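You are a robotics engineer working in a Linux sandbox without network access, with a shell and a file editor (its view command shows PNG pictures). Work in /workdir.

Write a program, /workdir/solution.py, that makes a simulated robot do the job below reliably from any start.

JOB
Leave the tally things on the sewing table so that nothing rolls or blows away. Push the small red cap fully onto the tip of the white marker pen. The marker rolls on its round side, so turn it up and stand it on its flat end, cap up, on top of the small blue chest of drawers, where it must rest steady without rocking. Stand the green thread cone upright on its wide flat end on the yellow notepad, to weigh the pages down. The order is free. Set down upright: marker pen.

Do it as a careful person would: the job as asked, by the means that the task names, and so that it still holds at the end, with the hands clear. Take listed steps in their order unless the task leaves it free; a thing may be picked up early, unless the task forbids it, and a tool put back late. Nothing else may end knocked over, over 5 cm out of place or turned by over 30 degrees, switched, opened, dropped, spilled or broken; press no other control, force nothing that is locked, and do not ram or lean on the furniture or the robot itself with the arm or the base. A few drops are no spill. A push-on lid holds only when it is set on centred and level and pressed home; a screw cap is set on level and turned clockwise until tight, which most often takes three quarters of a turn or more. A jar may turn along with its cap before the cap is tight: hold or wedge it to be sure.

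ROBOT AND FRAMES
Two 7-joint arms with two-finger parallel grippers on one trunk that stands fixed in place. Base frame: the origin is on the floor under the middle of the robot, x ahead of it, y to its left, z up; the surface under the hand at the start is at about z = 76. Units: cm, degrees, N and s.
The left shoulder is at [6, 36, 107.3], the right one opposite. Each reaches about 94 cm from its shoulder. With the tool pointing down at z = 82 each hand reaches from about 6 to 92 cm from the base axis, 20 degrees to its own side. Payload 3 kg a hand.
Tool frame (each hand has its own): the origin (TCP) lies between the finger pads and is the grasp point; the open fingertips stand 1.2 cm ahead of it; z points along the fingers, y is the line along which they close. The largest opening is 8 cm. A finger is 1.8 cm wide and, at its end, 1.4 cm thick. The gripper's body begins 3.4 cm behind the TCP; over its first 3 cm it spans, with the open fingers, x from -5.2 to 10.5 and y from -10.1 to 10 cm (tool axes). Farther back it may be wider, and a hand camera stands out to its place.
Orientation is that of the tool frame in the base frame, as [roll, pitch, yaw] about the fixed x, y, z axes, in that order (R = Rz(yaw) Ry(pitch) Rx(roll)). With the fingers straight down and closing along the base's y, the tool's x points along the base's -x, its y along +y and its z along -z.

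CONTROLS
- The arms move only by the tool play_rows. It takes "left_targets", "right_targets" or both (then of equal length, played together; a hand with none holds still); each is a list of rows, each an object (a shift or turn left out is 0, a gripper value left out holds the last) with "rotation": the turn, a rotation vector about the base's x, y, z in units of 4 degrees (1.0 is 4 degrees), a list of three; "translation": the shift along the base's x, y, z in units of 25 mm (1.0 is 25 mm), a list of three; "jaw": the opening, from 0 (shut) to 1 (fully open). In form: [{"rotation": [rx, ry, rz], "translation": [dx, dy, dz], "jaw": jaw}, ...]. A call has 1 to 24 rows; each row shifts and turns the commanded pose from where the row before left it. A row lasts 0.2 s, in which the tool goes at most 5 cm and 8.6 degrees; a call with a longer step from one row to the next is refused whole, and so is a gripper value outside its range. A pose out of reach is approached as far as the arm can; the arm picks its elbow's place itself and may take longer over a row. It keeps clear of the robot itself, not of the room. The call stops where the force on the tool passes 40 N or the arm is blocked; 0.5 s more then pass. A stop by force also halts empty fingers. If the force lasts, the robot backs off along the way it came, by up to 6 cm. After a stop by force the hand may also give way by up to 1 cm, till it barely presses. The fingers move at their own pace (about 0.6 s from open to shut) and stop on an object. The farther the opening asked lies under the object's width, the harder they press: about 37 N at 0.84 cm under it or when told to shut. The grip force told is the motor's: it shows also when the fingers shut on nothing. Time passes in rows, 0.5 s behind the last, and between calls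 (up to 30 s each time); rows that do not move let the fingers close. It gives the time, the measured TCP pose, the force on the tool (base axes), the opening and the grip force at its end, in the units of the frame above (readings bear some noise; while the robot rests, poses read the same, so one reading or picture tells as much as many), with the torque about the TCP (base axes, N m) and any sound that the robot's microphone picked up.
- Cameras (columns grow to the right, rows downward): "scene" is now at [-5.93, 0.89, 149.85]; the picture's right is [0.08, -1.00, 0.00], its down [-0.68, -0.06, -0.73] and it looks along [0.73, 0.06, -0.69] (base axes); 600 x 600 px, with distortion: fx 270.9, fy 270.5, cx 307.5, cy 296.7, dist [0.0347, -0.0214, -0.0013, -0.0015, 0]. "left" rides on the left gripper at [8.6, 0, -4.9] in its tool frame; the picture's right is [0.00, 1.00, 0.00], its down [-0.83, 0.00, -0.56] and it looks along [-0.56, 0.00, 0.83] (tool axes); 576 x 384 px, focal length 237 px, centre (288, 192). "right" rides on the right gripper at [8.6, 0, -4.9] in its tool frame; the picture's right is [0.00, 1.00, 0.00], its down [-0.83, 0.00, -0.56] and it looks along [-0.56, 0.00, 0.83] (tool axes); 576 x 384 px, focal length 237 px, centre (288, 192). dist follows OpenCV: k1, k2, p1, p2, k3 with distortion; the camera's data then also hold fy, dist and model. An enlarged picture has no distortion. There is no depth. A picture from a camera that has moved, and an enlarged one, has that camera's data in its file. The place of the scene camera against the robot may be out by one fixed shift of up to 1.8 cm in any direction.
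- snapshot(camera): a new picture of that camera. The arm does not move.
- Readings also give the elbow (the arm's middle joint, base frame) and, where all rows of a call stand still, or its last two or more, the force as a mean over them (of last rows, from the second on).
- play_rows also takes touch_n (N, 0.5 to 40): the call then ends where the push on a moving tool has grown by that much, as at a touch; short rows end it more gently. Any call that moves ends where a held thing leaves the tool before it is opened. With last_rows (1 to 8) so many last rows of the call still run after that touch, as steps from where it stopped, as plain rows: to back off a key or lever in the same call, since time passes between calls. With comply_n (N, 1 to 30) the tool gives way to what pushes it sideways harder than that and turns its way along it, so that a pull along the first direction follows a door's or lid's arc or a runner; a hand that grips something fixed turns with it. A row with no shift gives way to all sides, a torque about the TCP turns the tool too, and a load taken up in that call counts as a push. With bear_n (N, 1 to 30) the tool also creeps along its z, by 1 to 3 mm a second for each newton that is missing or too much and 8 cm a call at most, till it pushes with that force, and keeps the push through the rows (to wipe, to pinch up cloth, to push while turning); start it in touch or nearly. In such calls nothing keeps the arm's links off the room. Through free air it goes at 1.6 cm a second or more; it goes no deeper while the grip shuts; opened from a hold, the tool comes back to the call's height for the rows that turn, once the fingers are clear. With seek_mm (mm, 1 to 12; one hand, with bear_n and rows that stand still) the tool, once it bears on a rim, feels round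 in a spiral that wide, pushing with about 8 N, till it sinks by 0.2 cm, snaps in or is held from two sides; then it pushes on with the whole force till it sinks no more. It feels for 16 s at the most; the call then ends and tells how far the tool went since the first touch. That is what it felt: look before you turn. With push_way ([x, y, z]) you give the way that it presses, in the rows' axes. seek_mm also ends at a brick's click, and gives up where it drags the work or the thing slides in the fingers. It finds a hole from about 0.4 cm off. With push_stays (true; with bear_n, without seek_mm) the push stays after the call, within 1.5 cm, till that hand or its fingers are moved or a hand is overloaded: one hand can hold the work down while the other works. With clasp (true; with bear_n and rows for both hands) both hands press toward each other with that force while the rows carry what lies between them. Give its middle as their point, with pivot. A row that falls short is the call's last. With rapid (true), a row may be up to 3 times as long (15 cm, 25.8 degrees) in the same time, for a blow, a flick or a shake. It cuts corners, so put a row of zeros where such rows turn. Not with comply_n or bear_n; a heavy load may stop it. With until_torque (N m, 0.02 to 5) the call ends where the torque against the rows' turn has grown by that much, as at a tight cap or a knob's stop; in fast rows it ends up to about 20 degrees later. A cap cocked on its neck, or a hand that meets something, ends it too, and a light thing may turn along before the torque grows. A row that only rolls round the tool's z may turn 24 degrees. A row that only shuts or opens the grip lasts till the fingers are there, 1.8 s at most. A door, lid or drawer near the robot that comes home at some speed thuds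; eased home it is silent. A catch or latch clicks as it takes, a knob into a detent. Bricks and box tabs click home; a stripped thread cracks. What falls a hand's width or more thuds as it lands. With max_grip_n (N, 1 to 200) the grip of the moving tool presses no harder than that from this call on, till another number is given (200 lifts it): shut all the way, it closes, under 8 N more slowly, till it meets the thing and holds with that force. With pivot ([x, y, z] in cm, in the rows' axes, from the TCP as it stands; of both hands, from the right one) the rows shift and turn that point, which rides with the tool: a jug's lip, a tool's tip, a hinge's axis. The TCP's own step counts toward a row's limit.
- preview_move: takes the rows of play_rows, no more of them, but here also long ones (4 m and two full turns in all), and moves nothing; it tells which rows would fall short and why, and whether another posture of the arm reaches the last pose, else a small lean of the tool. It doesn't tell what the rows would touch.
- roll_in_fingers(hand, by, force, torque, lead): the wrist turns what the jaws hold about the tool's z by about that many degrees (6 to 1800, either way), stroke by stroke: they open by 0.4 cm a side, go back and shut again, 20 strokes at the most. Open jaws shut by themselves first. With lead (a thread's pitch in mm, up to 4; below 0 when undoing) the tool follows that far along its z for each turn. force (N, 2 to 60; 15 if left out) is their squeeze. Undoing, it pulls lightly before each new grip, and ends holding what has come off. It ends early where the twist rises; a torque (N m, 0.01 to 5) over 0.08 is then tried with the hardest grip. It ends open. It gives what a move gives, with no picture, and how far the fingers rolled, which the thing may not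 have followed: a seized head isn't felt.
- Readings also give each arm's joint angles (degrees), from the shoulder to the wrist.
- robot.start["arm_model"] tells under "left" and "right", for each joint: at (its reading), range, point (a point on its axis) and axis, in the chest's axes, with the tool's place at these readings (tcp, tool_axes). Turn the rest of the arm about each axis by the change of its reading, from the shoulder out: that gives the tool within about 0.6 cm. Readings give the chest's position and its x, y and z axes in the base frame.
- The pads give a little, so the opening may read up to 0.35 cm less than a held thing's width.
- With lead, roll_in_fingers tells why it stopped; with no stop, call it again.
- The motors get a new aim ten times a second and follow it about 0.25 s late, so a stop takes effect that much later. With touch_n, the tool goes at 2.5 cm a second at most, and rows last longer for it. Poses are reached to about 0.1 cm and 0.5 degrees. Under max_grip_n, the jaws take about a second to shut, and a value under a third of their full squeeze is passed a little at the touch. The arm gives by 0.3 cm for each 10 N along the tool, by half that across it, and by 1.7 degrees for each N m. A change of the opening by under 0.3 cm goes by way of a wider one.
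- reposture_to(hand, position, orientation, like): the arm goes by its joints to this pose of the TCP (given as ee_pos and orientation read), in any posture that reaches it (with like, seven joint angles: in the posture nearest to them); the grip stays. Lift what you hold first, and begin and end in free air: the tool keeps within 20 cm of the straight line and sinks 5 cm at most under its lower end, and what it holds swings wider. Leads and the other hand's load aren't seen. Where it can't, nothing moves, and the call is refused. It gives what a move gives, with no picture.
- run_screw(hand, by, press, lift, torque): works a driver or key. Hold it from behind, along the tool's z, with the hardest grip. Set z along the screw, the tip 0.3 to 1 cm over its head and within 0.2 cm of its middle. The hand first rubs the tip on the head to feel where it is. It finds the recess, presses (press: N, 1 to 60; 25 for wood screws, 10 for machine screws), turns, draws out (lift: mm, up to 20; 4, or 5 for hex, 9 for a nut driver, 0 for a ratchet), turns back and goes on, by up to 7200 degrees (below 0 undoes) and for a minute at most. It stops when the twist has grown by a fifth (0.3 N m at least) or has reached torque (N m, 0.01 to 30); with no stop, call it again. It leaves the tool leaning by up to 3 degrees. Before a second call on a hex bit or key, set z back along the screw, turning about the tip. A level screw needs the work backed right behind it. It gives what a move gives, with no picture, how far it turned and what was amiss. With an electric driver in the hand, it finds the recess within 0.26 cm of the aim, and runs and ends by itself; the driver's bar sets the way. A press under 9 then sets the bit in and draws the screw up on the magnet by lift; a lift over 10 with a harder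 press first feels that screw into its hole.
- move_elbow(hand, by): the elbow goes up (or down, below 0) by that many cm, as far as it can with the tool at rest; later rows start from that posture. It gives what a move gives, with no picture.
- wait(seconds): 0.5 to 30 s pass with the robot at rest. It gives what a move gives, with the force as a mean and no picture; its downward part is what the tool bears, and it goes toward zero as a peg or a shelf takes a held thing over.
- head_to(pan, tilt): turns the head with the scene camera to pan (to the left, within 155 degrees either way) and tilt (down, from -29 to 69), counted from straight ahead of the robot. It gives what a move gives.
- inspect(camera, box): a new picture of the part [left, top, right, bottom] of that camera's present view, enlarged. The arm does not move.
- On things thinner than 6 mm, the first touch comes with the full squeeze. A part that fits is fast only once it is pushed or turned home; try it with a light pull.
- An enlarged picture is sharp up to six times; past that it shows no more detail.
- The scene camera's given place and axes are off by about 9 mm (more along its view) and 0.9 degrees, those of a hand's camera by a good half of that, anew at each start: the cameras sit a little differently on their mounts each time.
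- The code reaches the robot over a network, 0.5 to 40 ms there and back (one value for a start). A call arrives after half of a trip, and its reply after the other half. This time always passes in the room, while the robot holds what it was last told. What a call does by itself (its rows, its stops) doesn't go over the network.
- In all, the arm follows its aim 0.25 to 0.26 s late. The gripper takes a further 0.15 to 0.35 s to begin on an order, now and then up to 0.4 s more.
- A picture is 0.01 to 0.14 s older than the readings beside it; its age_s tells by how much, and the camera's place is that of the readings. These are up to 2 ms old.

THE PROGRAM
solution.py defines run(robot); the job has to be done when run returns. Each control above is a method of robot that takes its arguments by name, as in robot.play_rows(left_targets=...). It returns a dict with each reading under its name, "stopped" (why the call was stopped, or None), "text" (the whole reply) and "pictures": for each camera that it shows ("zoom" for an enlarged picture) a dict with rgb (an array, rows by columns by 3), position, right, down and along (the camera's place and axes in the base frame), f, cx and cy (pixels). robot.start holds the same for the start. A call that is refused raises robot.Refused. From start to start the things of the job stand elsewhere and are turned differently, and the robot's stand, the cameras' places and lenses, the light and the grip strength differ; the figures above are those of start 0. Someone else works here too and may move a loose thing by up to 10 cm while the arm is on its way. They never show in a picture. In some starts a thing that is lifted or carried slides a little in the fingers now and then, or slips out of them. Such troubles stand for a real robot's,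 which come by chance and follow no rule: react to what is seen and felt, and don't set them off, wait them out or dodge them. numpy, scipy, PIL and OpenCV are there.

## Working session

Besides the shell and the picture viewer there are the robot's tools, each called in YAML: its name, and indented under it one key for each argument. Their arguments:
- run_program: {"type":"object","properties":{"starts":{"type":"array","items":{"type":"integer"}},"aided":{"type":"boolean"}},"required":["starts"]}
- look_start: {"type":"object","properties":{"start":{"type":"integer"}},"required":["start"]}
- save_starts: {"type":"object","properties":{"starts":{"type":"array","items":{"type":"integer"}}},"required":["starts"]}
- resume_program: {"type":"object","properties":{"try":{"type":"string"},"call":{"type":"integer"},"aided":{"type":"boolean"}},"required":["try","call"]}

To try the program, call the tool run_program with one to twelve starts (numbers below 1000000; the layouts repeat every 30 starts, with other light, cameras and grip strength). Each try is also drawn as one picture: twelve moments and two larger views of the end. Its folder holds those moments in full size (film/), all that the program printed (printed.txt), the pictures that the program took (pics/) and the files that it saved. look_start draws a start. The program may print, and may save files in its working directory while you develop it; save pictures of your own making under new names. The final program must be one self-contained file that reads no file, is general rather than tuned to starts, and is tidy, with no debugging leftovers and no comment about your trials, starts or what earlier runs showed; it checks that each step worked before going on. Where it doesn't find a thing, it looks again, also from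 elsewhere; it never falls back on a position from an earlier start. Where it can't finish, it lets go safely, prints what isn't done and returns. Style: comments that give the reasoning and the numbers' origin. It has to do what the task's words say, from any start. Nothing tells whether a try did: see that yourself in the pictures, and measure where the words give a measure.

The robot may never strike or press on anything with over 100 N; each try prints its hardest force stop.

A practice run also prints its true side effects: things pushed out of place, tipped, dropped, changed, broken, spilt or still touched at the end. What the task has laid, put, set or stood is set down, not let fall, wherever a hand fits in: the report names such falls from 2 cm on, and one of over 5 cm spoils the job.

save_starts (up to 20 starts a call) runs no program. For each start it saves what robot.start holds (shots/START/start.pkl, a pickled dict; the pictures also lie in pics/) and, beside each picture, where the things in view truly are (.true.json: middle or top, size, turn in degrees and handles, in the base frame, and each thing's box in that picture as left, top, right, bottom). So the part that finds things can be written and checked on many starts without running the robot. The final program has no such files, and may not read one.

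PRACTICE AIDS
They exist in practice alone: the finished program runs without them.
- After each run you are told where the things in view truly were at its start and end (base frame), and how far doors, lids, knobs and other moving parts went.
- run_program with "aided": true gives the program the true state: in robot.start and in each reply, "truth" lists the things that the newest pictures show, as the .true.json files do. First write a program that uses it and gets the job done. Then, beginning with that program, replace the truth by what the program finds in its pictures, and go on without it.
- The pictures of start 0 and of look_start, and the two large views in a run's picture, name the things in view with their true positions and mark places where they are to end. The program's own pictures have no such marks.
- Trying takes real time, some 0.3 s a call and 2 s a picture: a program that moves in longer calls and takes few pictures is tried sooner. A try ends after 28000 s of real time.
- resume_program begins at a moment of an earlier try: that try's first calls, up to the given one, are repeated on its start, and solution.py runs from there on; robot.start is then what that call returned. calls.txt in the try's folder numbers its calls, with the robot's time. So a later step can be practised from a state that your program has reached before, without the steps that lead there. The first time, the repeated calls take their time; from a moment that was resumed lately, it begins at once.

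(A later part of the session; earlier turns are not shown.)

View /workdir/pics/all_scene.png

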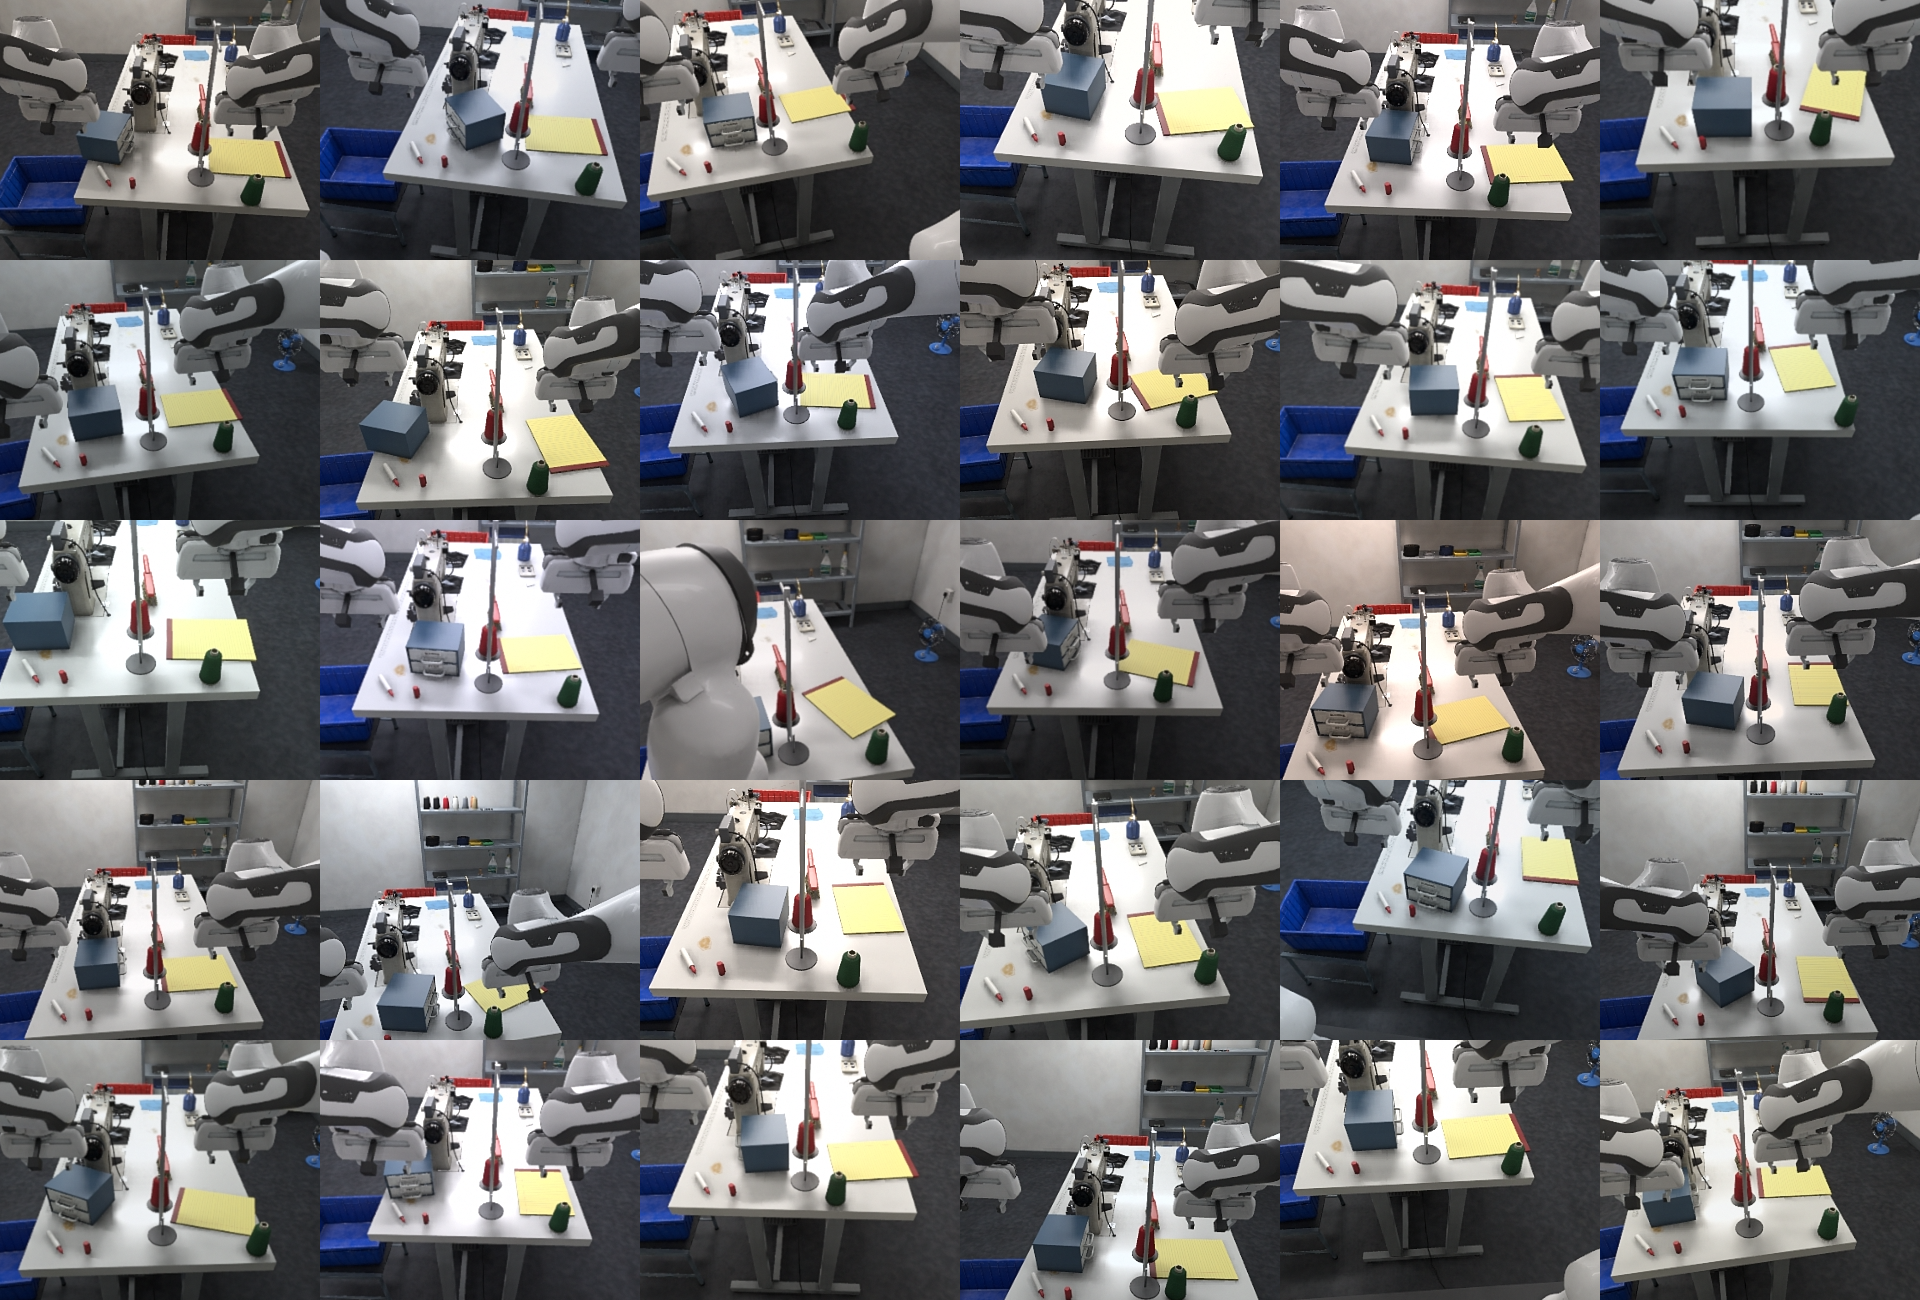

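View /workdir/pics/all_left0.png

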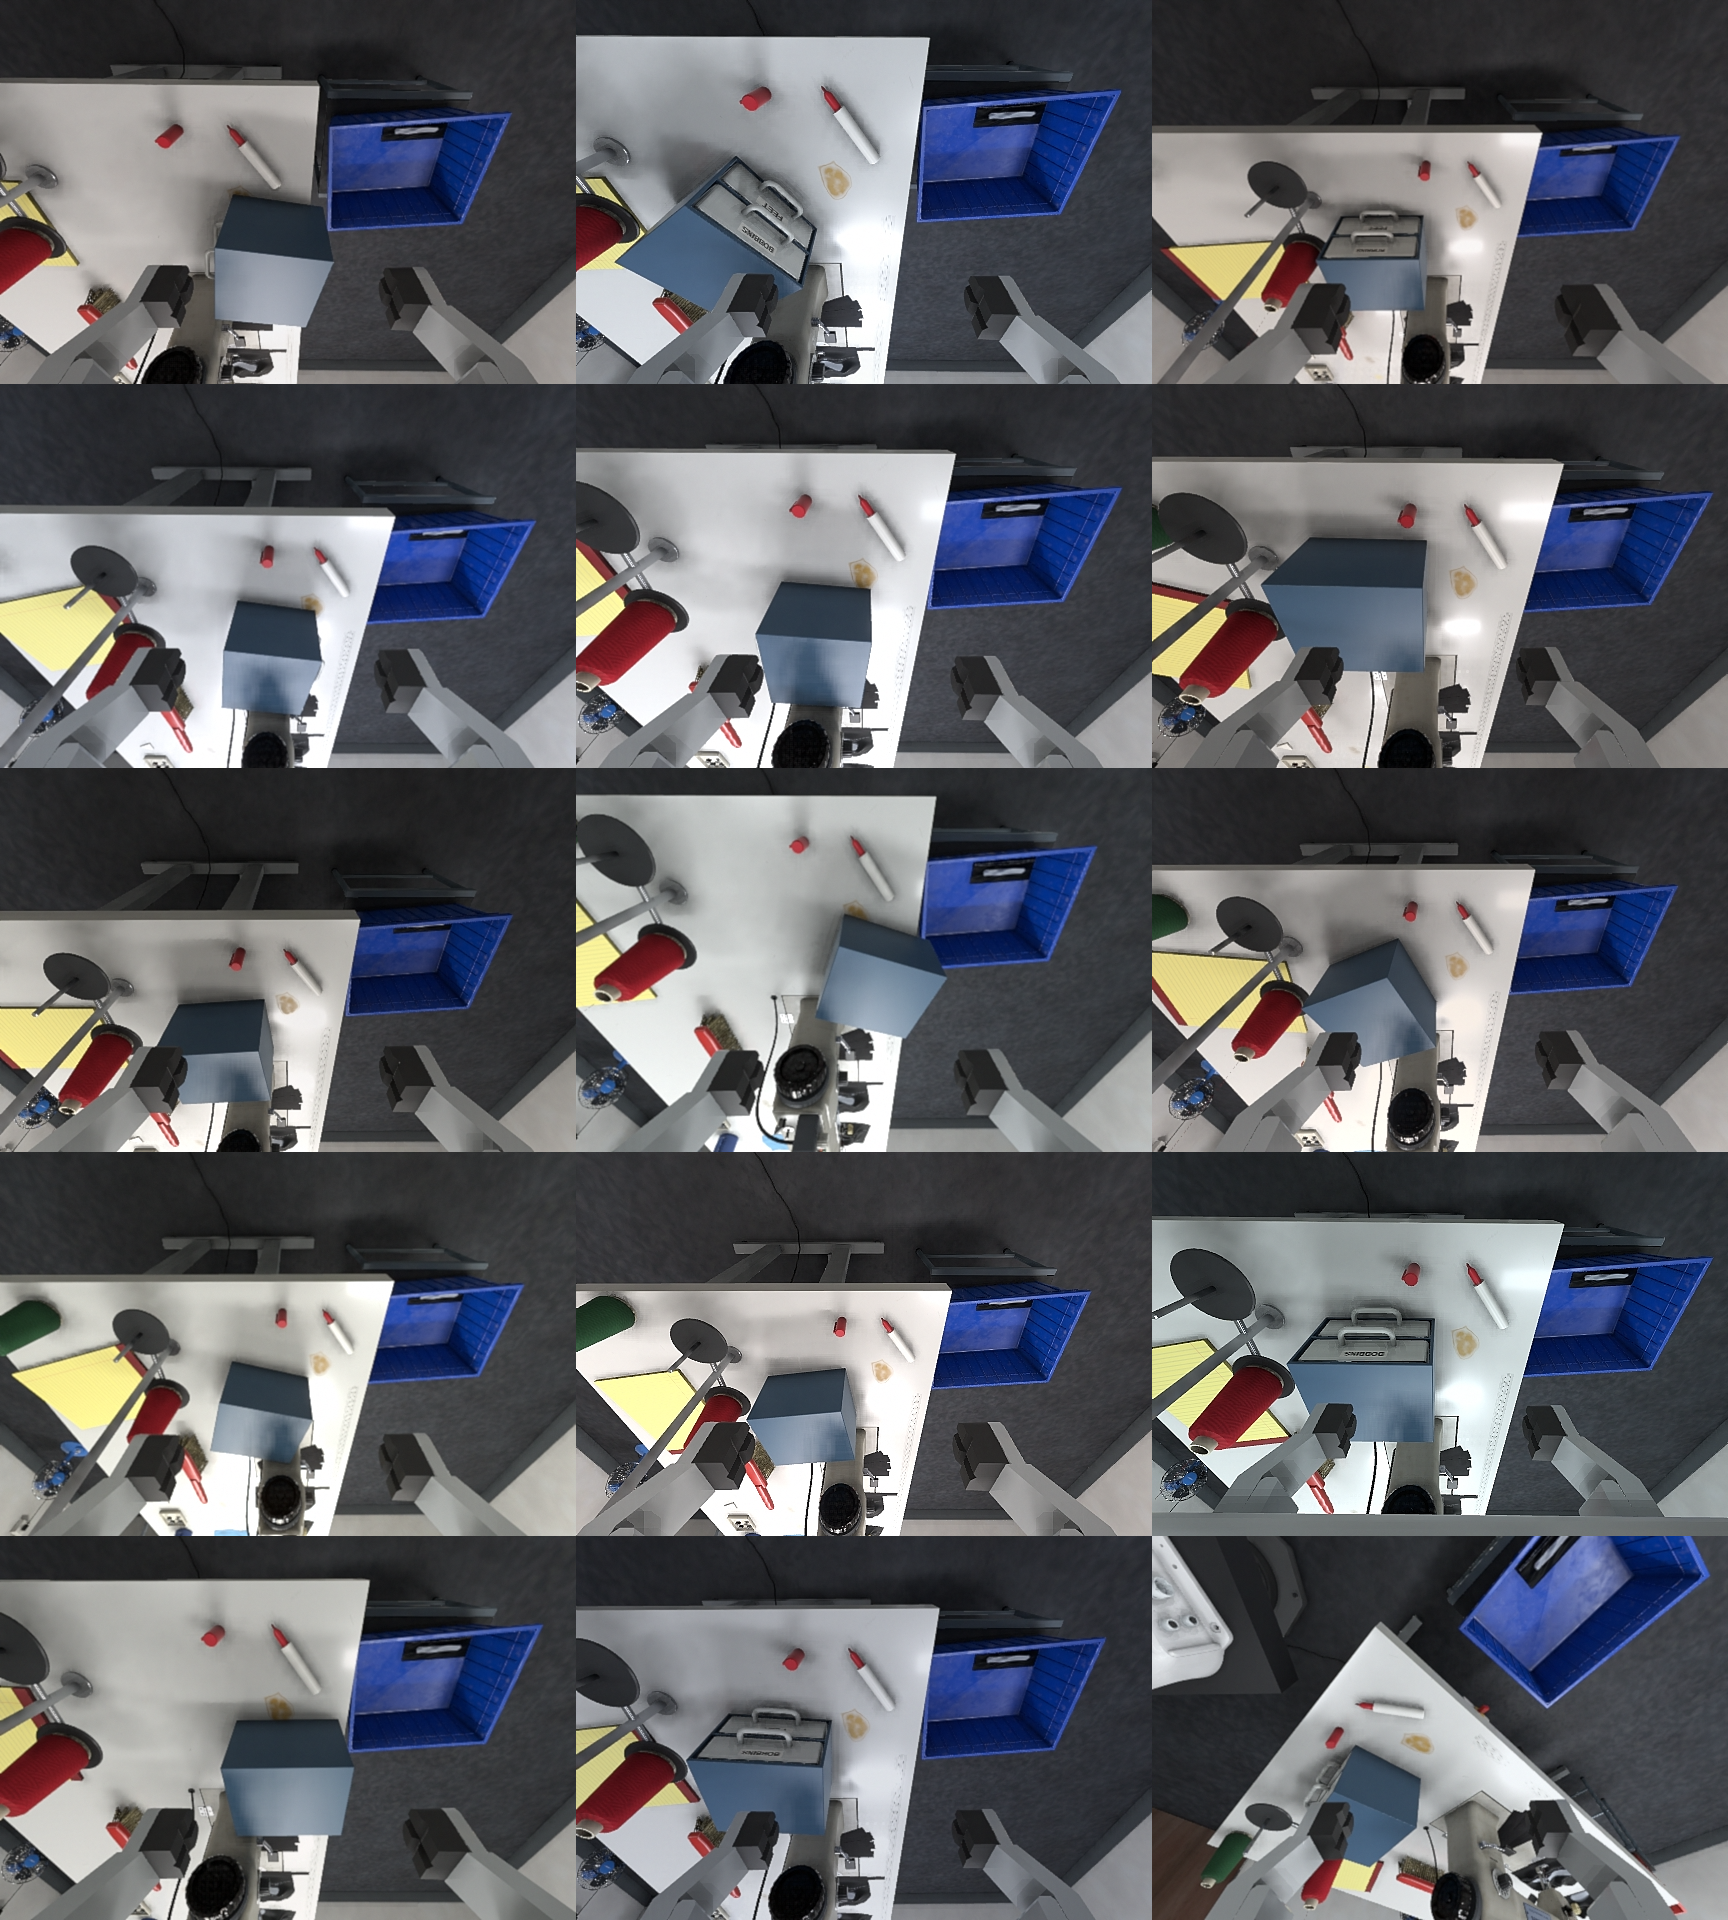

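```bash
mkdir -p /workdir/dev; cd /workdir; cat > dev/base.py <<'E'
import numpy as np, cv2, pickle
from scipy.spatial.transform import Rotation as Rot
def pose(r,h):
    return np.array(r[h+'_ee_pos'],float), Rot.from_euler('xyz',r[h+'_orientation'],degrees=True).as_matrix()
class B:
    def __init__(s,robot): s.robot=robot; s.r=robot.start
    def go(s,h,p=None,R=None,jaw=None,step=3.0,turn=7.0,**kw):
        p0,R0=pose(s.r,h)
        d=np.zeros(3) if p is None else np.array(p,float)-p0
        w=np.zeros(3) if R is None else np.degrees(Rot.from_matrix(R@R0.T).as_rotvec())
        n=max(1,int(np.ceil(max(np.linalg.norm(d)/step,np.linalg.norm(w)/turn))))
        row={'translation':list(d/n/2.5),'rotation':list(w/n/4)}
        if jaw is not None: row['jaw']=jaw
        while n>0:
            k=min(n,24); n-=k
            s.r=s.robot.play_rows(**{h+'_targets':[row]*k},**kw)
            if s.r['stopped']: print('STOP',s.r['stopped']); break
        return s.r
def down(yaw=0,tilt=0):
    return (Rot.from_euler('z',yaw,degrees=True)*Rot.from_euler('y',-tilt,degrees=True)).as_matrix()@np.diag([-1.,1,-1])
E
cat dev/base.py > solution.py; cat >> solution.py <<'E'
def run(robot):
    b=B(robot)
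    robot.inspect(camera='scene',box=[220,130,470,380])
    robot.inspect(camera='scene',box=[240,285,300,330])
    r=b.go('left',[56,22,92],down(0))
    print(r['text']); print(r.keys(), r['pictures'].keys())
    r=robot.snapshot(camera='left'); print(r['text'])
    r=robot.inspect(camera='left',box=[100,100,400,300]); print(r['text'], {k:v for k,v in r['pictures']['zoom'].items() if k!='rgb'})
    r=b.go('left',[58,23,84],down(34))
    r=robot.snapshot(camera='left')
    r=robot.inspect(camera='left',box=[220,90,370,240])
    robot.inspect(camera='scene',box=[200,230,330,330])
    r=b.go('left',[52,15,86],down(0))
    r=robot.snapshot(camera='left')
    r=robot.inspect(camera='left',box=[220,190,370,340])
    r=b.go('left',[50,25,104],down(0))
    r=b.go('right',[50,-30,115],down(80,40))
    r=robot.snapshot(camera='right')
    r=robot.snapshot(camera='scene')
    print(robot.preview_move(left_targets=[{'translation':[30,0,0]}]))
E
```

```text
(no output)
```

run_program:
  starts: [0]
  aided: true

```text
start 0: the program ran to its end; ended at 11 s after 17 calls; force stops 0; side effects: none; picture: runs/004_start0/film.png
truly, at the start (base frame, cm): marker pen middle [61.9, 25.9, 76.9], turned 124.0 degrees; small parts chest middle [79.3, 28.1, 82.1], turned -99.0 degrees; green thread cone middle [54.9, -26.2, 82.0], turned -90.0 degrees; tally pad middle [77.0, -28.2, 76.4], turned 179.0 degrees; red thread cone middle [73.5, -9.0, 89.0], turned 180.0 degrees; marker cap middle [58.0, 14.8, 78.3], turned 180.0 degrees; upper parts drawer middle [79.2, 27.3, 83.7], slid to 0.0 (shut 0.0, open 11.0); lower parts drawer middle [79.2, 27.3, 77.9], slid to 0.0 (shut 0.0, open 11.0); handwheel middle [88.3, 14.5, 96.2], turned to 0.0 degrees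 (shut 0.0, open 360.0); stitch length dial middle [96.5, 20.6, 92.8], turned to -15.0 degrees (shut -105.0, open 105.0)
truly, at the end (base frame, cm): marker pen middle [61.9, 25.9, 76.9], turned 124.0 degrees; small parts chest middle [79.3, 28.1, 82.1], turned -99.0 degrees; green thread cone middle [54.9, -26.2, 82.0], turned -90.0 degrees; tally pad middle [77.0, -28.2, 76.4], turned 179.0 degrees; marker cap middle [58.0, 14.8, 78.3], turned 180.0 degrees; upper parts drawer middle [79.2, 27.3, 83.7], slid to 0.0 (shut 0.0, open 11.0); lower parts drawer middle [79.2, 27.3, 77.9], slid to 0.0 (shut 0.0, open 11.0); handwheel middle [88.3, 14.5, 96.2], turned to 0.0 degrees (shut 0.0, open 360.0); red thread cone middle [73.5, -9.0, 89.0], turned 180.0 degrees
truly, parts that move: upper parts drawer slides from 0 (shut) to 110 (open) mm: 0 at the start, 0 to 0 on the way, 0 at the end; lower parts drawer slides from 0 (shut) to 110 (open) mm: 0 at the start, 0 to 0 on the way, 0 at the end; handwheel turns from 0 (shut) to 360 (open) degrees: 0 at the start, 0 to 0 on the way, 0 at the end; stitch length dial turns from -105 (shut) to 105 (open) degrees: -15 at the start, -15 to -15 on the way, -15 at the end; speed dial turns from -90 (shut) to 90 (open) degrees: 0 at the start, 0 to 0 on the way, 0 at the end; bobbin winder latch turns from -35 (shut) to 10 (open) degrees: -35 at the start, -35 to -35 on the way, -35 at the end; reverse lever turns from 0 (shut) to 25 (open) degrees: -0 at the start, -0 to -0 on the way, -0 at the end
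ilt: [4.9, 43.3]
dict_keys(['stopped', 'text', 'time', 'left_ee_pos', 'left_orientation', 'left_force', 'left_wrist_torque', 'left_opening', 'left_grip_force', 'left_joint angles', 'left_elbow', 'right_ee_pos', 'right_orientation', 'right_force', 'right_wrist_torque', 'right_opening', 'right_grip_force', 'right_joint angles', 'right_elbow', "left joints allow a turn about the tool's z of", 'chest position', 'chest axes', 'head pan, tilt', 'truth', 'pictures']) dict_keys([])
taken
1.92 times; it has an f, cx and cy of its own {'position': array([47.21, 22.02, 97.05]), 'right': array([2.0e-04, 1.0e+00, 1.4e-03]), 'down': array([ 0.8262, -0.0009,  0.5633]), 'along': array([ 0.5633,  0.001 , -0.8262]), 'f': 454.7, 'cx': 361.0, 'cy': 176.6, 'age_s': 0.051}
{'stopped': None, 'text': 'left hand would fall short: row 1 (row 1: the arm is stretched; short by 41.2 cm and 0.0 degrees; no clear posture reaches the last pose from here)', 'left hand would fall short': 'row 1 (row 1: the arm is stretched; short by 41.2 cm and 0.0 degrees; no clear posture reaches the last pose from here)', 'truth': [{'name': 'marker pen', 'centre': [61.9, 25.9, 76.9], 'size': [1.8, 1.8, 12.2], 'yaw': 124.0, 'tilt': 90, 'foot_top_z': [75.6, 78.1]}, {'name': 'small parts chest', 'centre': [79.3, 28.1, 82.1], 'size': [16.0, 18.0, 12.2], 'yaw': -99.0, 'tilt': 0, 'foot_top_z': [76.0, 88.2]}, {'name': 'green thread cone', 'centre': [54.9, -26.2, 82.0], 'size': [6.8, 6.8, 12.0], 'yaw': -90.0, 'tilt': 0, 'foot_top_z': [76.0, 88.0]}, {'name': 'tally pad', 'centre': [77.0, -28.2, 76.4], 'size': [21.0, 29.7, 0.8], 'yaw': 179.0, 'tilt': 0, 'foot_top_z': [76.0, 76.8]}, {'name': 'marker cap', 'centre': [58.0, 14.8, 78.3], 'size': [1.8, 2.2, 4.7], 'yaw': 180.0, 'tilt': 0, 'foot_top_z': [76.0, 80.7]}, {'name': 'upper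 parts drawer', 'centre': [79.2, 27.3, 83.7], 'handles': [[77.6, 17.9, 83.8]], 'moves': 'slides', 'axis': [-0.16, -0.99, 0.0], 'now': 0.0, 'shut_open': [0.0, 11.0]}, {'name': 'lower parts drawer', 'centre': [79.2, 27.3, 77.9], 'handles': [[77.6, 17.9, 78.0]], 'moves': 'slides', 'axis': [-0.16, -0.99, 0.0], 'now': 0.0, 'shut_open': [0.0, 11.0]}, {'name': 'handwheel', 'centre': [88.3, 14.5, 96.2], 'handles': [[87.8, 14.5, 96.2]], 'moves': 'turns', 'axis': [-1.0, 0.0, 0.0], 'pivot': [88.0, 14.5, 96.2], 'now': 0.0, 'shut_open': [0.0, 360.0]}, {'name': 'red thread cone', 'centre': [73.5, -9.0, 89.0], 'size': [6.8, 6.8, 12.0], 'yaw': 180.0, 'tilt': 0, 'foot_top_z': [83.0, 95.0]}], 'pictures': {}}
```

```bash
cd /workdir; ls runs/004_start0 runs/004_start0/pics runs/004_start0/film; head -c 1200 runs/004_start0/printed.txt; cat runs/004_start0/calls.txt | cut -c1-150
cat > dev/mont.py <<'E'
import sys
from PIL import Image
out,cols,w=sys.argv[1],int(sys.argv[2]),int(sys.argv[3]); fs=sys.argv[4:]
ims=[Image.open(f).convert('RGB') for f in fs]
ims=[m.resize((w,int(m.height*w/m.width)),Image.LANCZOS) for m in ims]
rows=[ims[i:i+cols] for i in range(0,len(ims),cols)]
W=Image.new('RGB',(cols*w,sum(max(m.height for m in r) for r in rows))); y=0
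for r in rows:
    for i,m in enumerate(r): W.paste(m,(i*w,y))
    y+=max(m.height for m in r)
W.save(out)
E
python3 dev/mont.py pics/m.png 3 600 runs/004_start0/pics/*zoom*.png
```

```text
runs/004_start0:
calls.txt
film
film.png
pics
printed.txt
solution.py

runs/004_start0/film:
00_0s.png
01_0s.png
02_5s.png
03_5s.png
04_5s.png
05_10s.png
06_10s.png
07_10s.png
08_10s.png
09_10s.png
10_11s.png
11_11s.png

runs/004_start0/pics:
000_left.json
000_left.png
000_right.json
000_right.png
000_scene.json
000_scene.png
001_zoom.json
001_zoom.png
002_zoom.json
002_zoom.png
004_left.json
004_left.png
005_zoom.json
005_zoom.png
007_left.json
007_left.png
008_zoom.json
008_zoom.png
009_zoom.json
009_zoom.png
012_left.json
012_left.png
013_zoom.json
013_zoom.png
017_right.json
017_right.png
018_scene.json
018_scene.png
time: 1.9
left_ee_pos: [55.79, 22.06, 92.13]
left_orientation: [179.9, 0.0, -180.0]
left_force: [-0.1, -0.3, 1.1]
left_wrist_torque: [0.02, -0.01, 0.01]
left_opening: 7.99
left_grip_force: 0.1
left_joint angles: [6.9, 7.8, 8.7, 133.4, -2.0, 39.0, 17.0]
left_elbow: [18.2, 33.16, 137.44]
right_ee_pos: [57.28, -20.09, 103.09]
right_orientation: [-180.0, 0.0, -180.0]
right_force: [-0.6, 0.0, -0.1]
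right_wrist_torque: [0.0, 0.0, 0.0]
right_opening: 7.96
right_grip_force: 0.0
right_joint angles: [12.8, 0.7, 4.4, 123.9, -0.1, 55.4, 17.3]
right_elbow: [14.47, -33.46, 138.8]
left joints allow a turn about the tool's z of: [230.0, -100.0]
chest position: [-0.05, -0.01, 107.32]
chest axes: [[1.0, 0.0, 0.0002], [0.0, 1.0, -0.0001], [-0.0002, 0.0001, 1.0]]
head pan, tilt: [4.9, 43.3]
dict_keys(['stopped', 'text', 'time', 'left_ee_pos', 'left_orientation', 'left_force', 'left_wrist_torque', 'left_opening', 'left_grip_force', 'left_joint angles', 'left_elbow', 'right_ee_pos', 'right_orientation', 'right_force', 'right_wrist_torque', 'right_opening', 'right_grip_force', 'right_joint angles', 'right_elbow', "left joints allow a turn about the tool's z of", 'chest position', 'chest axes', 'head pan,1 0.1 s inspect
2 0.2 s inspect
3 1.9 s play_rows
4 2.0 s snapshot
5 2.0 s inspect
6 3.6 s play_rows
7 3.6 s snapshot
8 3.6 s inspect
9 3.7 s inspect
10 5.2 s play_rows
11 5.3 s snapshot
12 5.3 s inspect
13 7.3 s play_rows
14 10.4 s play_rows
15 10.4 s snapshot
16 10.5 s snapshot
17 10.5 s preview_move
```

View /workdir/pics/m.png

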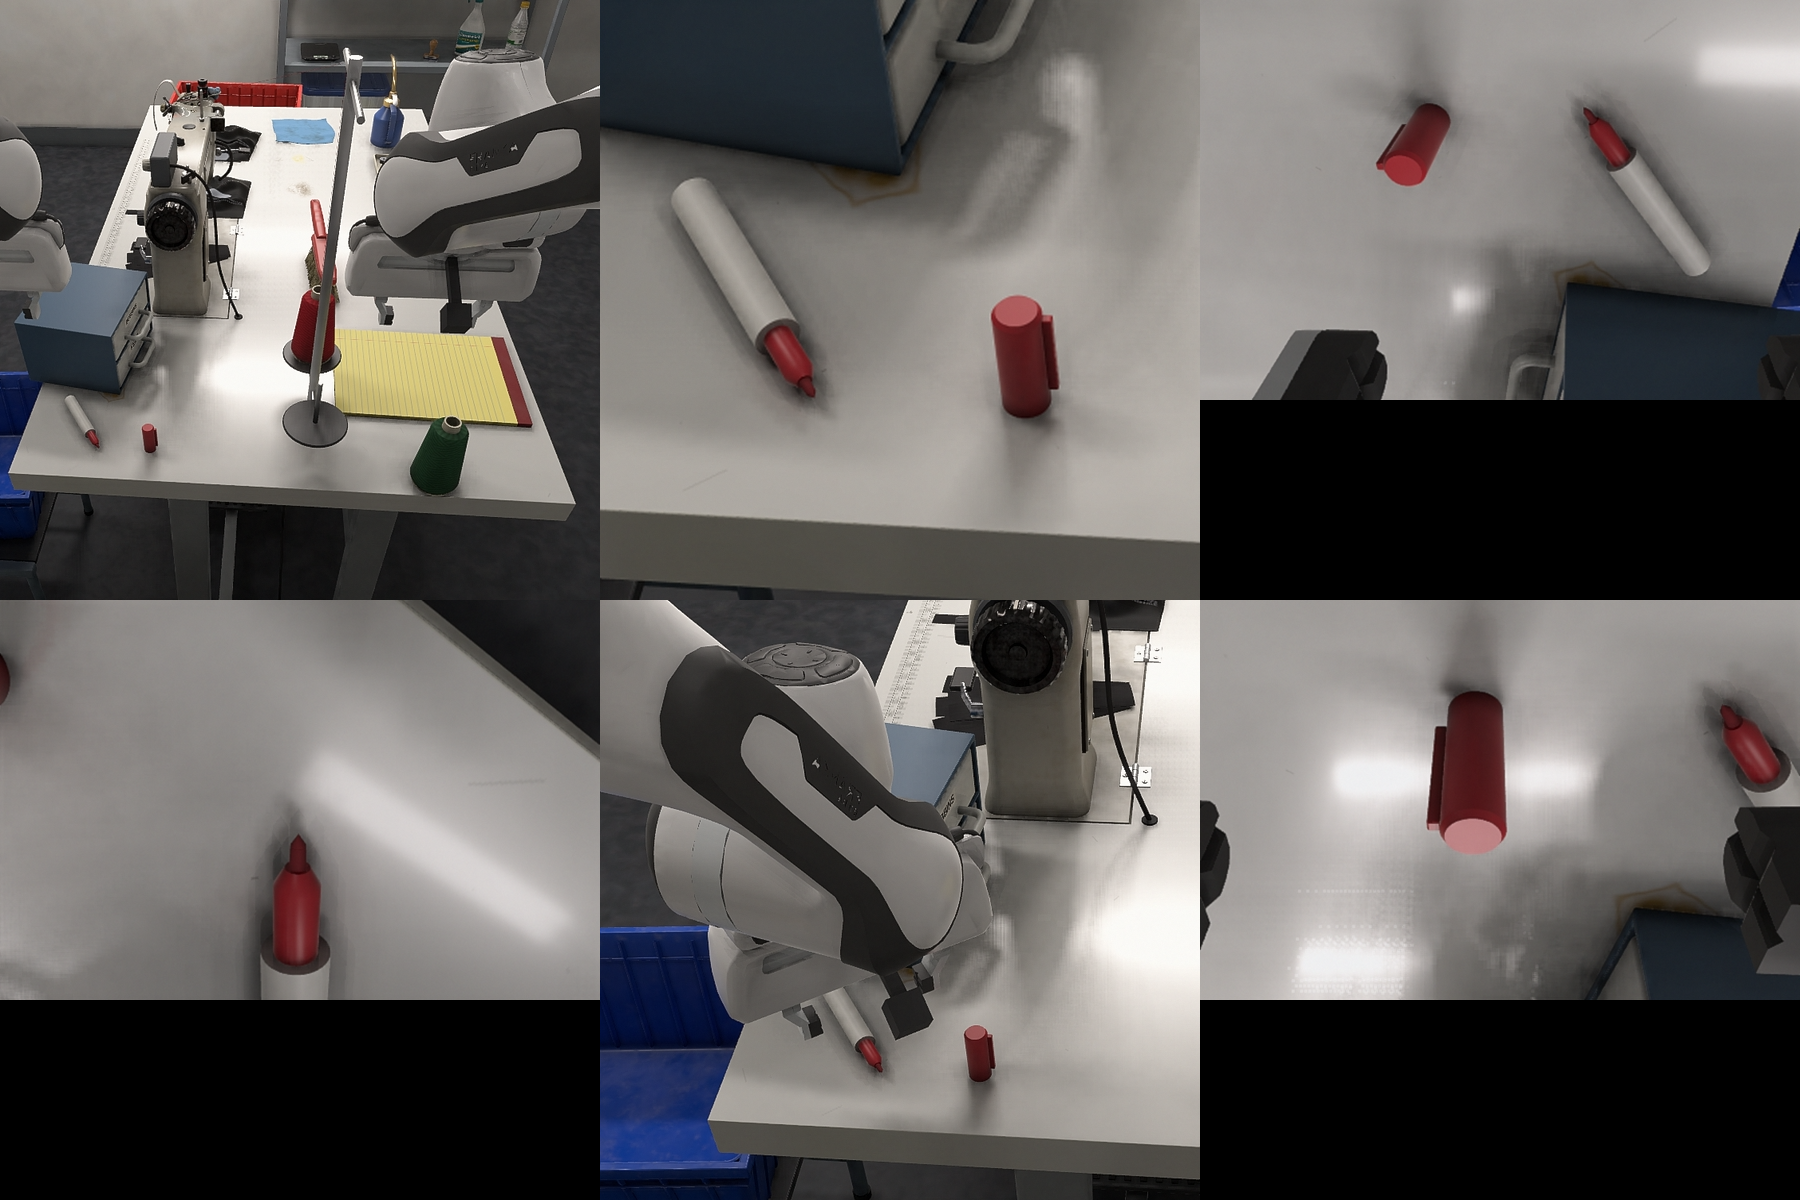

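```bash
cd /workdir; python3 dev/mont.py pics/m.png 2 800 runs/004_start0/pics/017_right.png runs/004_start0/pics/012_left.png runs/004_start0/pics/018_scene.png shots/14/pics/000_scene.png; cat runs/004_start0/pics/0{01,08,13}_zoom.json; python3 -c "
from PIL import Image
for n in ['001','008','013']: print(Image.open(f'runs/004_start0/pics/{n}_zoom.png').size)"
```

```text
{"position": [-5.93, 0.89, 149.85], "right": [0.0851, -0.9964, 0.0], "down": [-0.6827, -0.0583, -0.7284], "along": [0.7257, 0.062, -0.6852], "f": 654.7, "cx": 210.1, "cy": 398.6, "age_s": 0.041}{"position": [50.98, 17.93, 88.72], "right": [-0.5637, 0.826, -0.0012], "down": [0.6796, 0.4647, 0.5677], "along": [0.4695, 0.3192, -0.8232], "f": 606.2, "cx": 270.1, "cy": 261.1, "age_s": 0.028}{"position": [43.52, 15.13, 90.9], "right": [0.0047, 1.0, -0.0004], "down": [0.8278, -0.0037, 0.561], "along": [0.5609, -0.003, -0.8279], "f": 606.2, "cx": 270.1, "cy": 5.1, "age_s": 0.041}(600, 600)
(576, 384)
(576, 384)
```

View /workdir/pics/m.png

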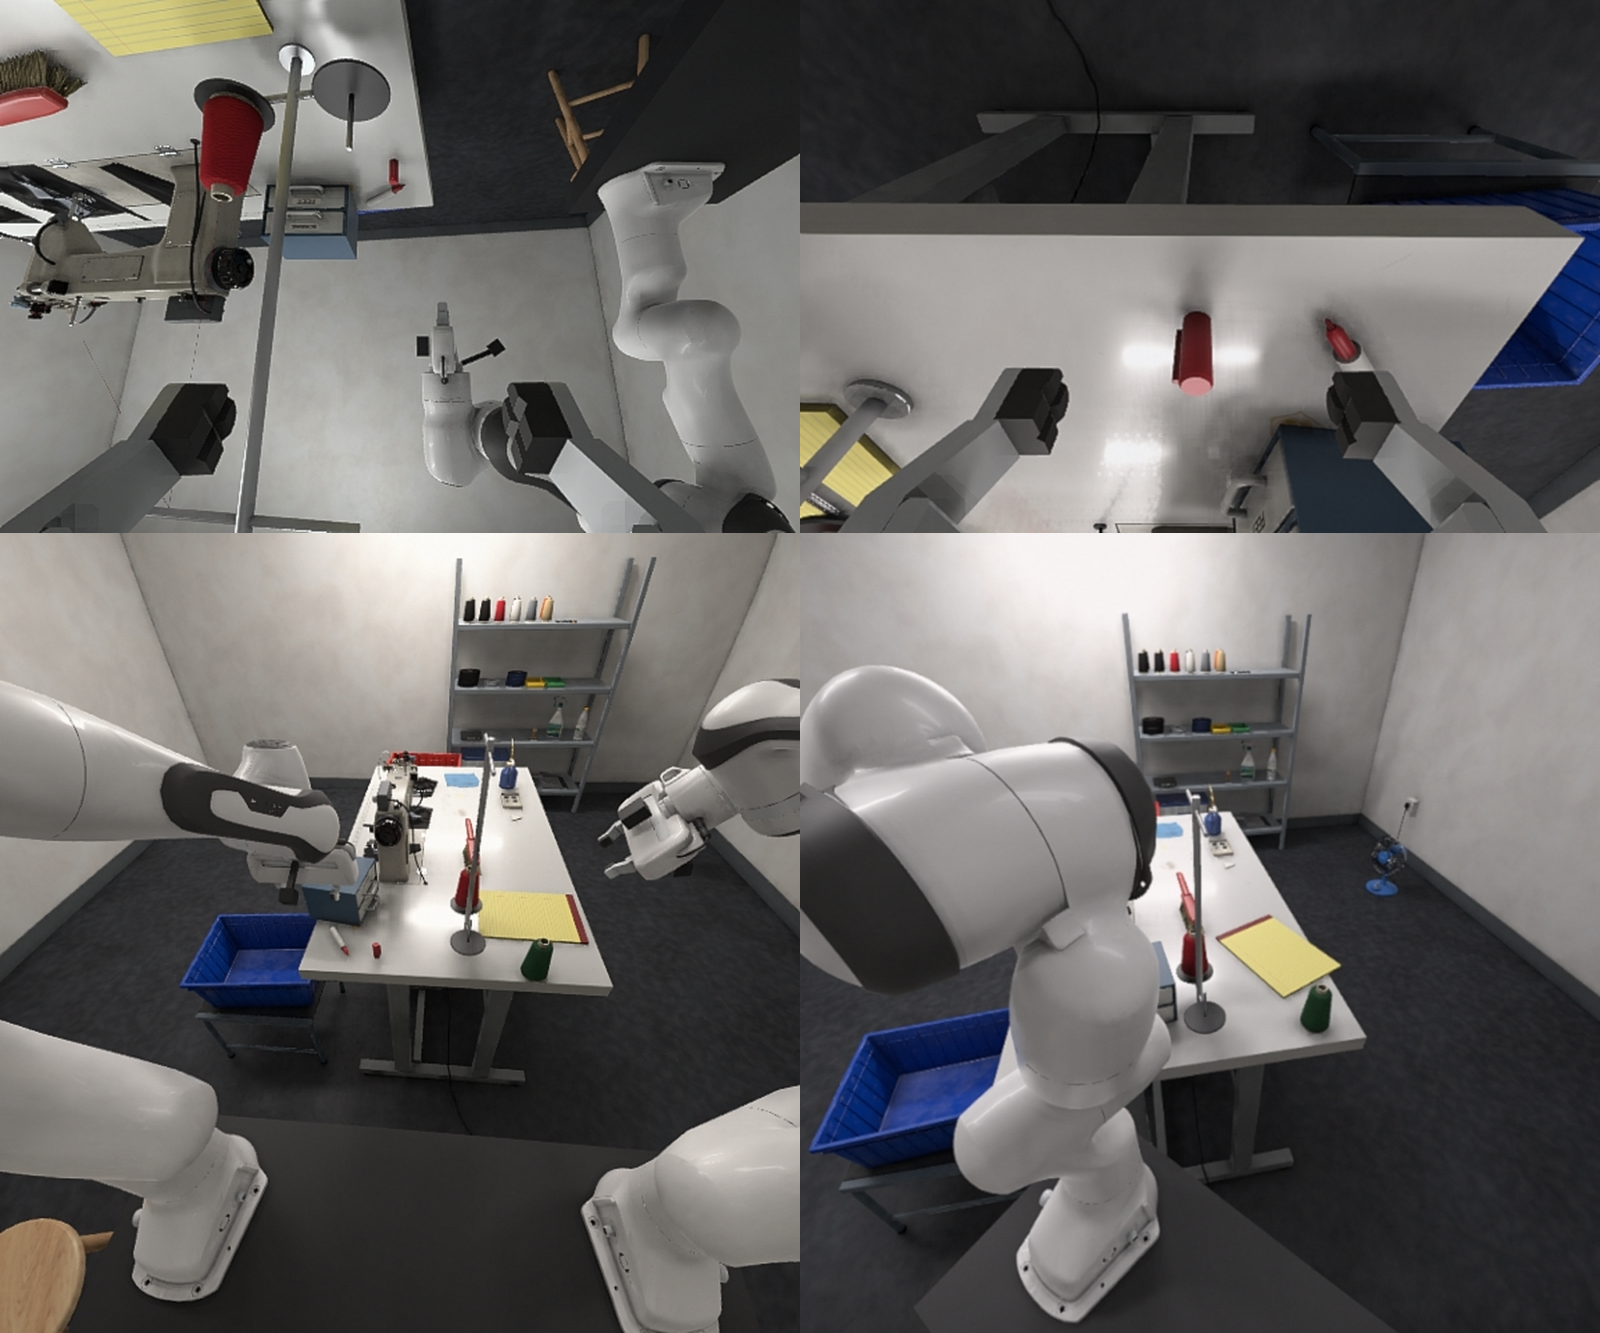

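View /workdir/runs/004_start0/film.png

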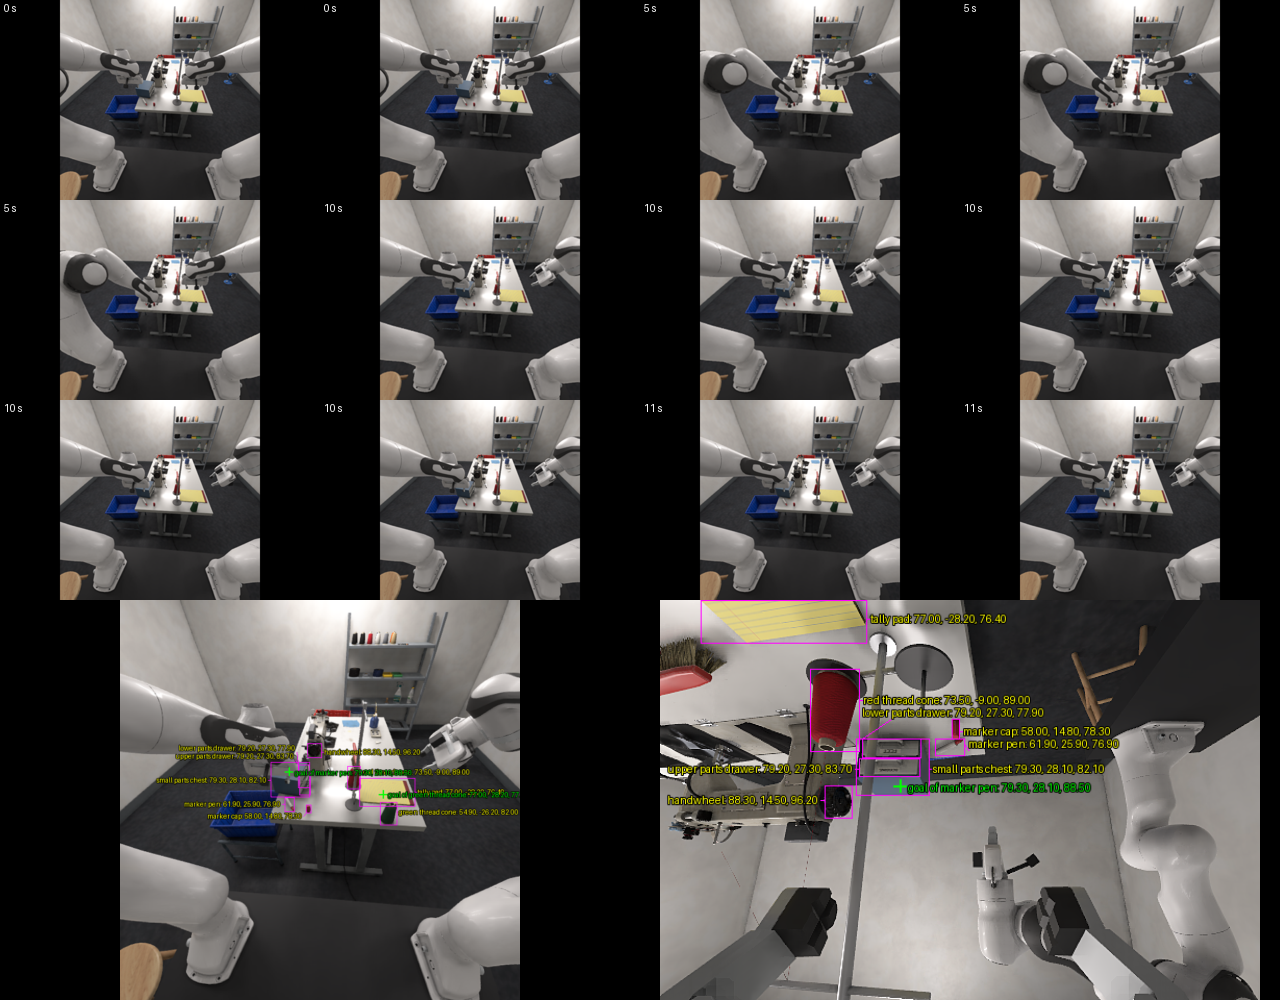

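```bash
cd /workdir; cat > dev/cam.py <<'E'
import json,numpy as np,cv2
def load(p):
    c=json.load(open(p+'.json'))
    for k in ['position','right','down','along']: c[k]=np.array(c[k])
    c['rgb']=cv2.imread(p+'.png')[:,:,::-1].copy(); return c
def ray(c,u,v):
    if 'dist' in c:
        K=np.array([[c['f'],0,c['cx']],[0,c['fy'],c['cy']],[0,0,1]])
        x,y=cv2.undistortPoints(np.array([[[u,v]]],float),K,np.array(c['dist']))[0,0]
    else: x,y=(u-c['cx'])/c['f'],(v-c['cy'])/c['f']
    d=c['along']+x*c['right']+y*c['down']; return d/np.linalg.norm(d)
def onz(c,u,v,z):
    d=ray(c,u,v); return c['position']+d*(z-c['position'][2])/d[2]
def onax(c,u,v,k,z):
    d=ray(c,u,v); return c['position']+d*(z-c['position'][k])/d[k]
def tri(*obs):
    A=np.zeros((3,3));b=np.zeros(3)
    for c,u,v in obs:
        d=ray(c,u,v);M=np.eye(3)-np.outer(d,d);A+=M;b+=M@c['position']
    return np.linalg.solve(A,b)
E
cat > dev/t.py <<'E'
from cam import *
np.set_printoptions(precision=2,suppress=True)
P='../runs/004_start0/pics/'
z=load(P+'001_zoom'); r=load(P+'017_right'); k=576/800
print('pole base',onz(r,297*k,60*k,76.5))
print('front disc',tri((z,315,422),(r,352*k,90*k)), 'edge',onz(z,283,422,83),onz(z,348,422,83))
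print('pin top',onax(r,350*k,150*k,1,-9))
print('red top',tri((z,317,291),(r,222*k,198*k)))
for u,v in [(356,58),(346,50),(362,120)]: print('top',onax(z,u,v,1,-9), onax(z,u,v,0,65))
print('corners',onz(z,10,473,76),onz(z,575,503,76))
print('wheel',tri((z,170,222),(r,235*k,268*k)))
print('motorbox',tri((z,163,138),(r,195*k,320*k)))
print('green top',onz(z,453,423,88), onz(z,445,423,88),onz(z,462,423,88))
for n,(u,v) in dict(blk1=(416,336),blk2=(429,356),cam1=(506,348),cam2=(494,339),cam3=(487,348),cam4=(497,357),h1=(432,330),h2=(456,330),h3=(456,370),l7=(423,374),l7b=(470,374),tip=(441,303),l7c=(423,440),top=(450,486)).items(): print(n,onax(r,u*k,v*k,1,25)-[50,25,104])
m=load(P+'008_zoom');k=576/600
o=onz(m,298*k,235*k,76.9)
for n,(u,v) in dict(tip=(298,235),nibL=(290,250),nibR=(306,250),c1L=(286,270),c1R=(310,270),c2L=(275,283),c2R=(321,283),nL=(273,352),nR=(320,352),bL=(261,355),bR=(330,355)).items():
    p=onz(m,u*k,v*k,76.9);d=p-o;print(n,p,d@[.829,.559,0],d@[-.559,.829,0])
E
cd dev; python3 t.py
```

```text
pole base [67.26 -9.06 76.5 ]
front disc [60.22 -8.74 82.96] edge [60.88 -3.91 83.  ] [ 61.67 -13.2   83.  ]
pin top [59.53 -9.   90.67]
red top [76.01 -7.9  94.99]
top [ 77.92  -9.   126.5 ] [ 65.    -7.48 130.1 ]
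top [ 90.28  -9.   124.  ] [ 65.    -6.4  130.79]
top [ 65.04  -9.   124.14] [ 65.    -8.99 124.16]
corners [53.89 35.5  76.  ] [ 55.29 -45.43  76.  ]
wheel [91.28 15.9  96.71]
motorbox [100.18  17.93 106.69]
green top [ 57.61 -26.01  88.  ] [ 57.52 -24.96  88.  ] [ 57.71 -27.2   88.  ]
blk1 [6.57 0.   4.93]
blk2 [4.12 0.   8.66]
cam1 [-10.04   0.     7.2 ]
cam2 [-8.03  0.    5.57]
cam3 [-6.66  0.    7.2 ]
cam4 [-8.33  0.    8.8 ]
h1 [3.45 0.   3.81]
h2 [-1.13  0.    3.86]
h3 [-0.83  0.   11.14]
l7 [ 5.3   0.   11.92]
l7b [-3.33  0.   11.82]
tip [ 1.57  0.   -1.4 ]
l7c [ 5.46  0.   23.12]
top [ 0.95  0.   30.01]
tip [56.71 22.26 76.9 ] 0.0 0.0
nibL [57.12 22.34 76.9 ] 0.3899441704052042 -0.1696043162149
nibR [56.92 22.63 76.9 ] 0.38769157592626147 0.18561142550539195
c1L [57.62 22.57 76.9 ] 0.9287556147478994 -0.2531356973276178
c1R [57.31 23.02 76.9 ] 0.9252733293070017 0.2912998618115533
c2L [58.06 22.57 76.9 ] 1.2930078430434997 -0.5027200628290546
c2R [57.46 23.44 76.9 ] 1.2861985809988603 0.5557756525387908
nL [59.84 23.71 76.9 ] 3.4070945589085415 -0.5527297148611483
nR [59.18 24.67 76.9 ] 3.399311510634258 0.6180790613606132
bL [60.09 23.51 76.9 ] 3.5089435112388467 -0.852969652625864
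bR [59.12 24.94 76.9 ] 3.497458621648921 0.8720785209900093
```

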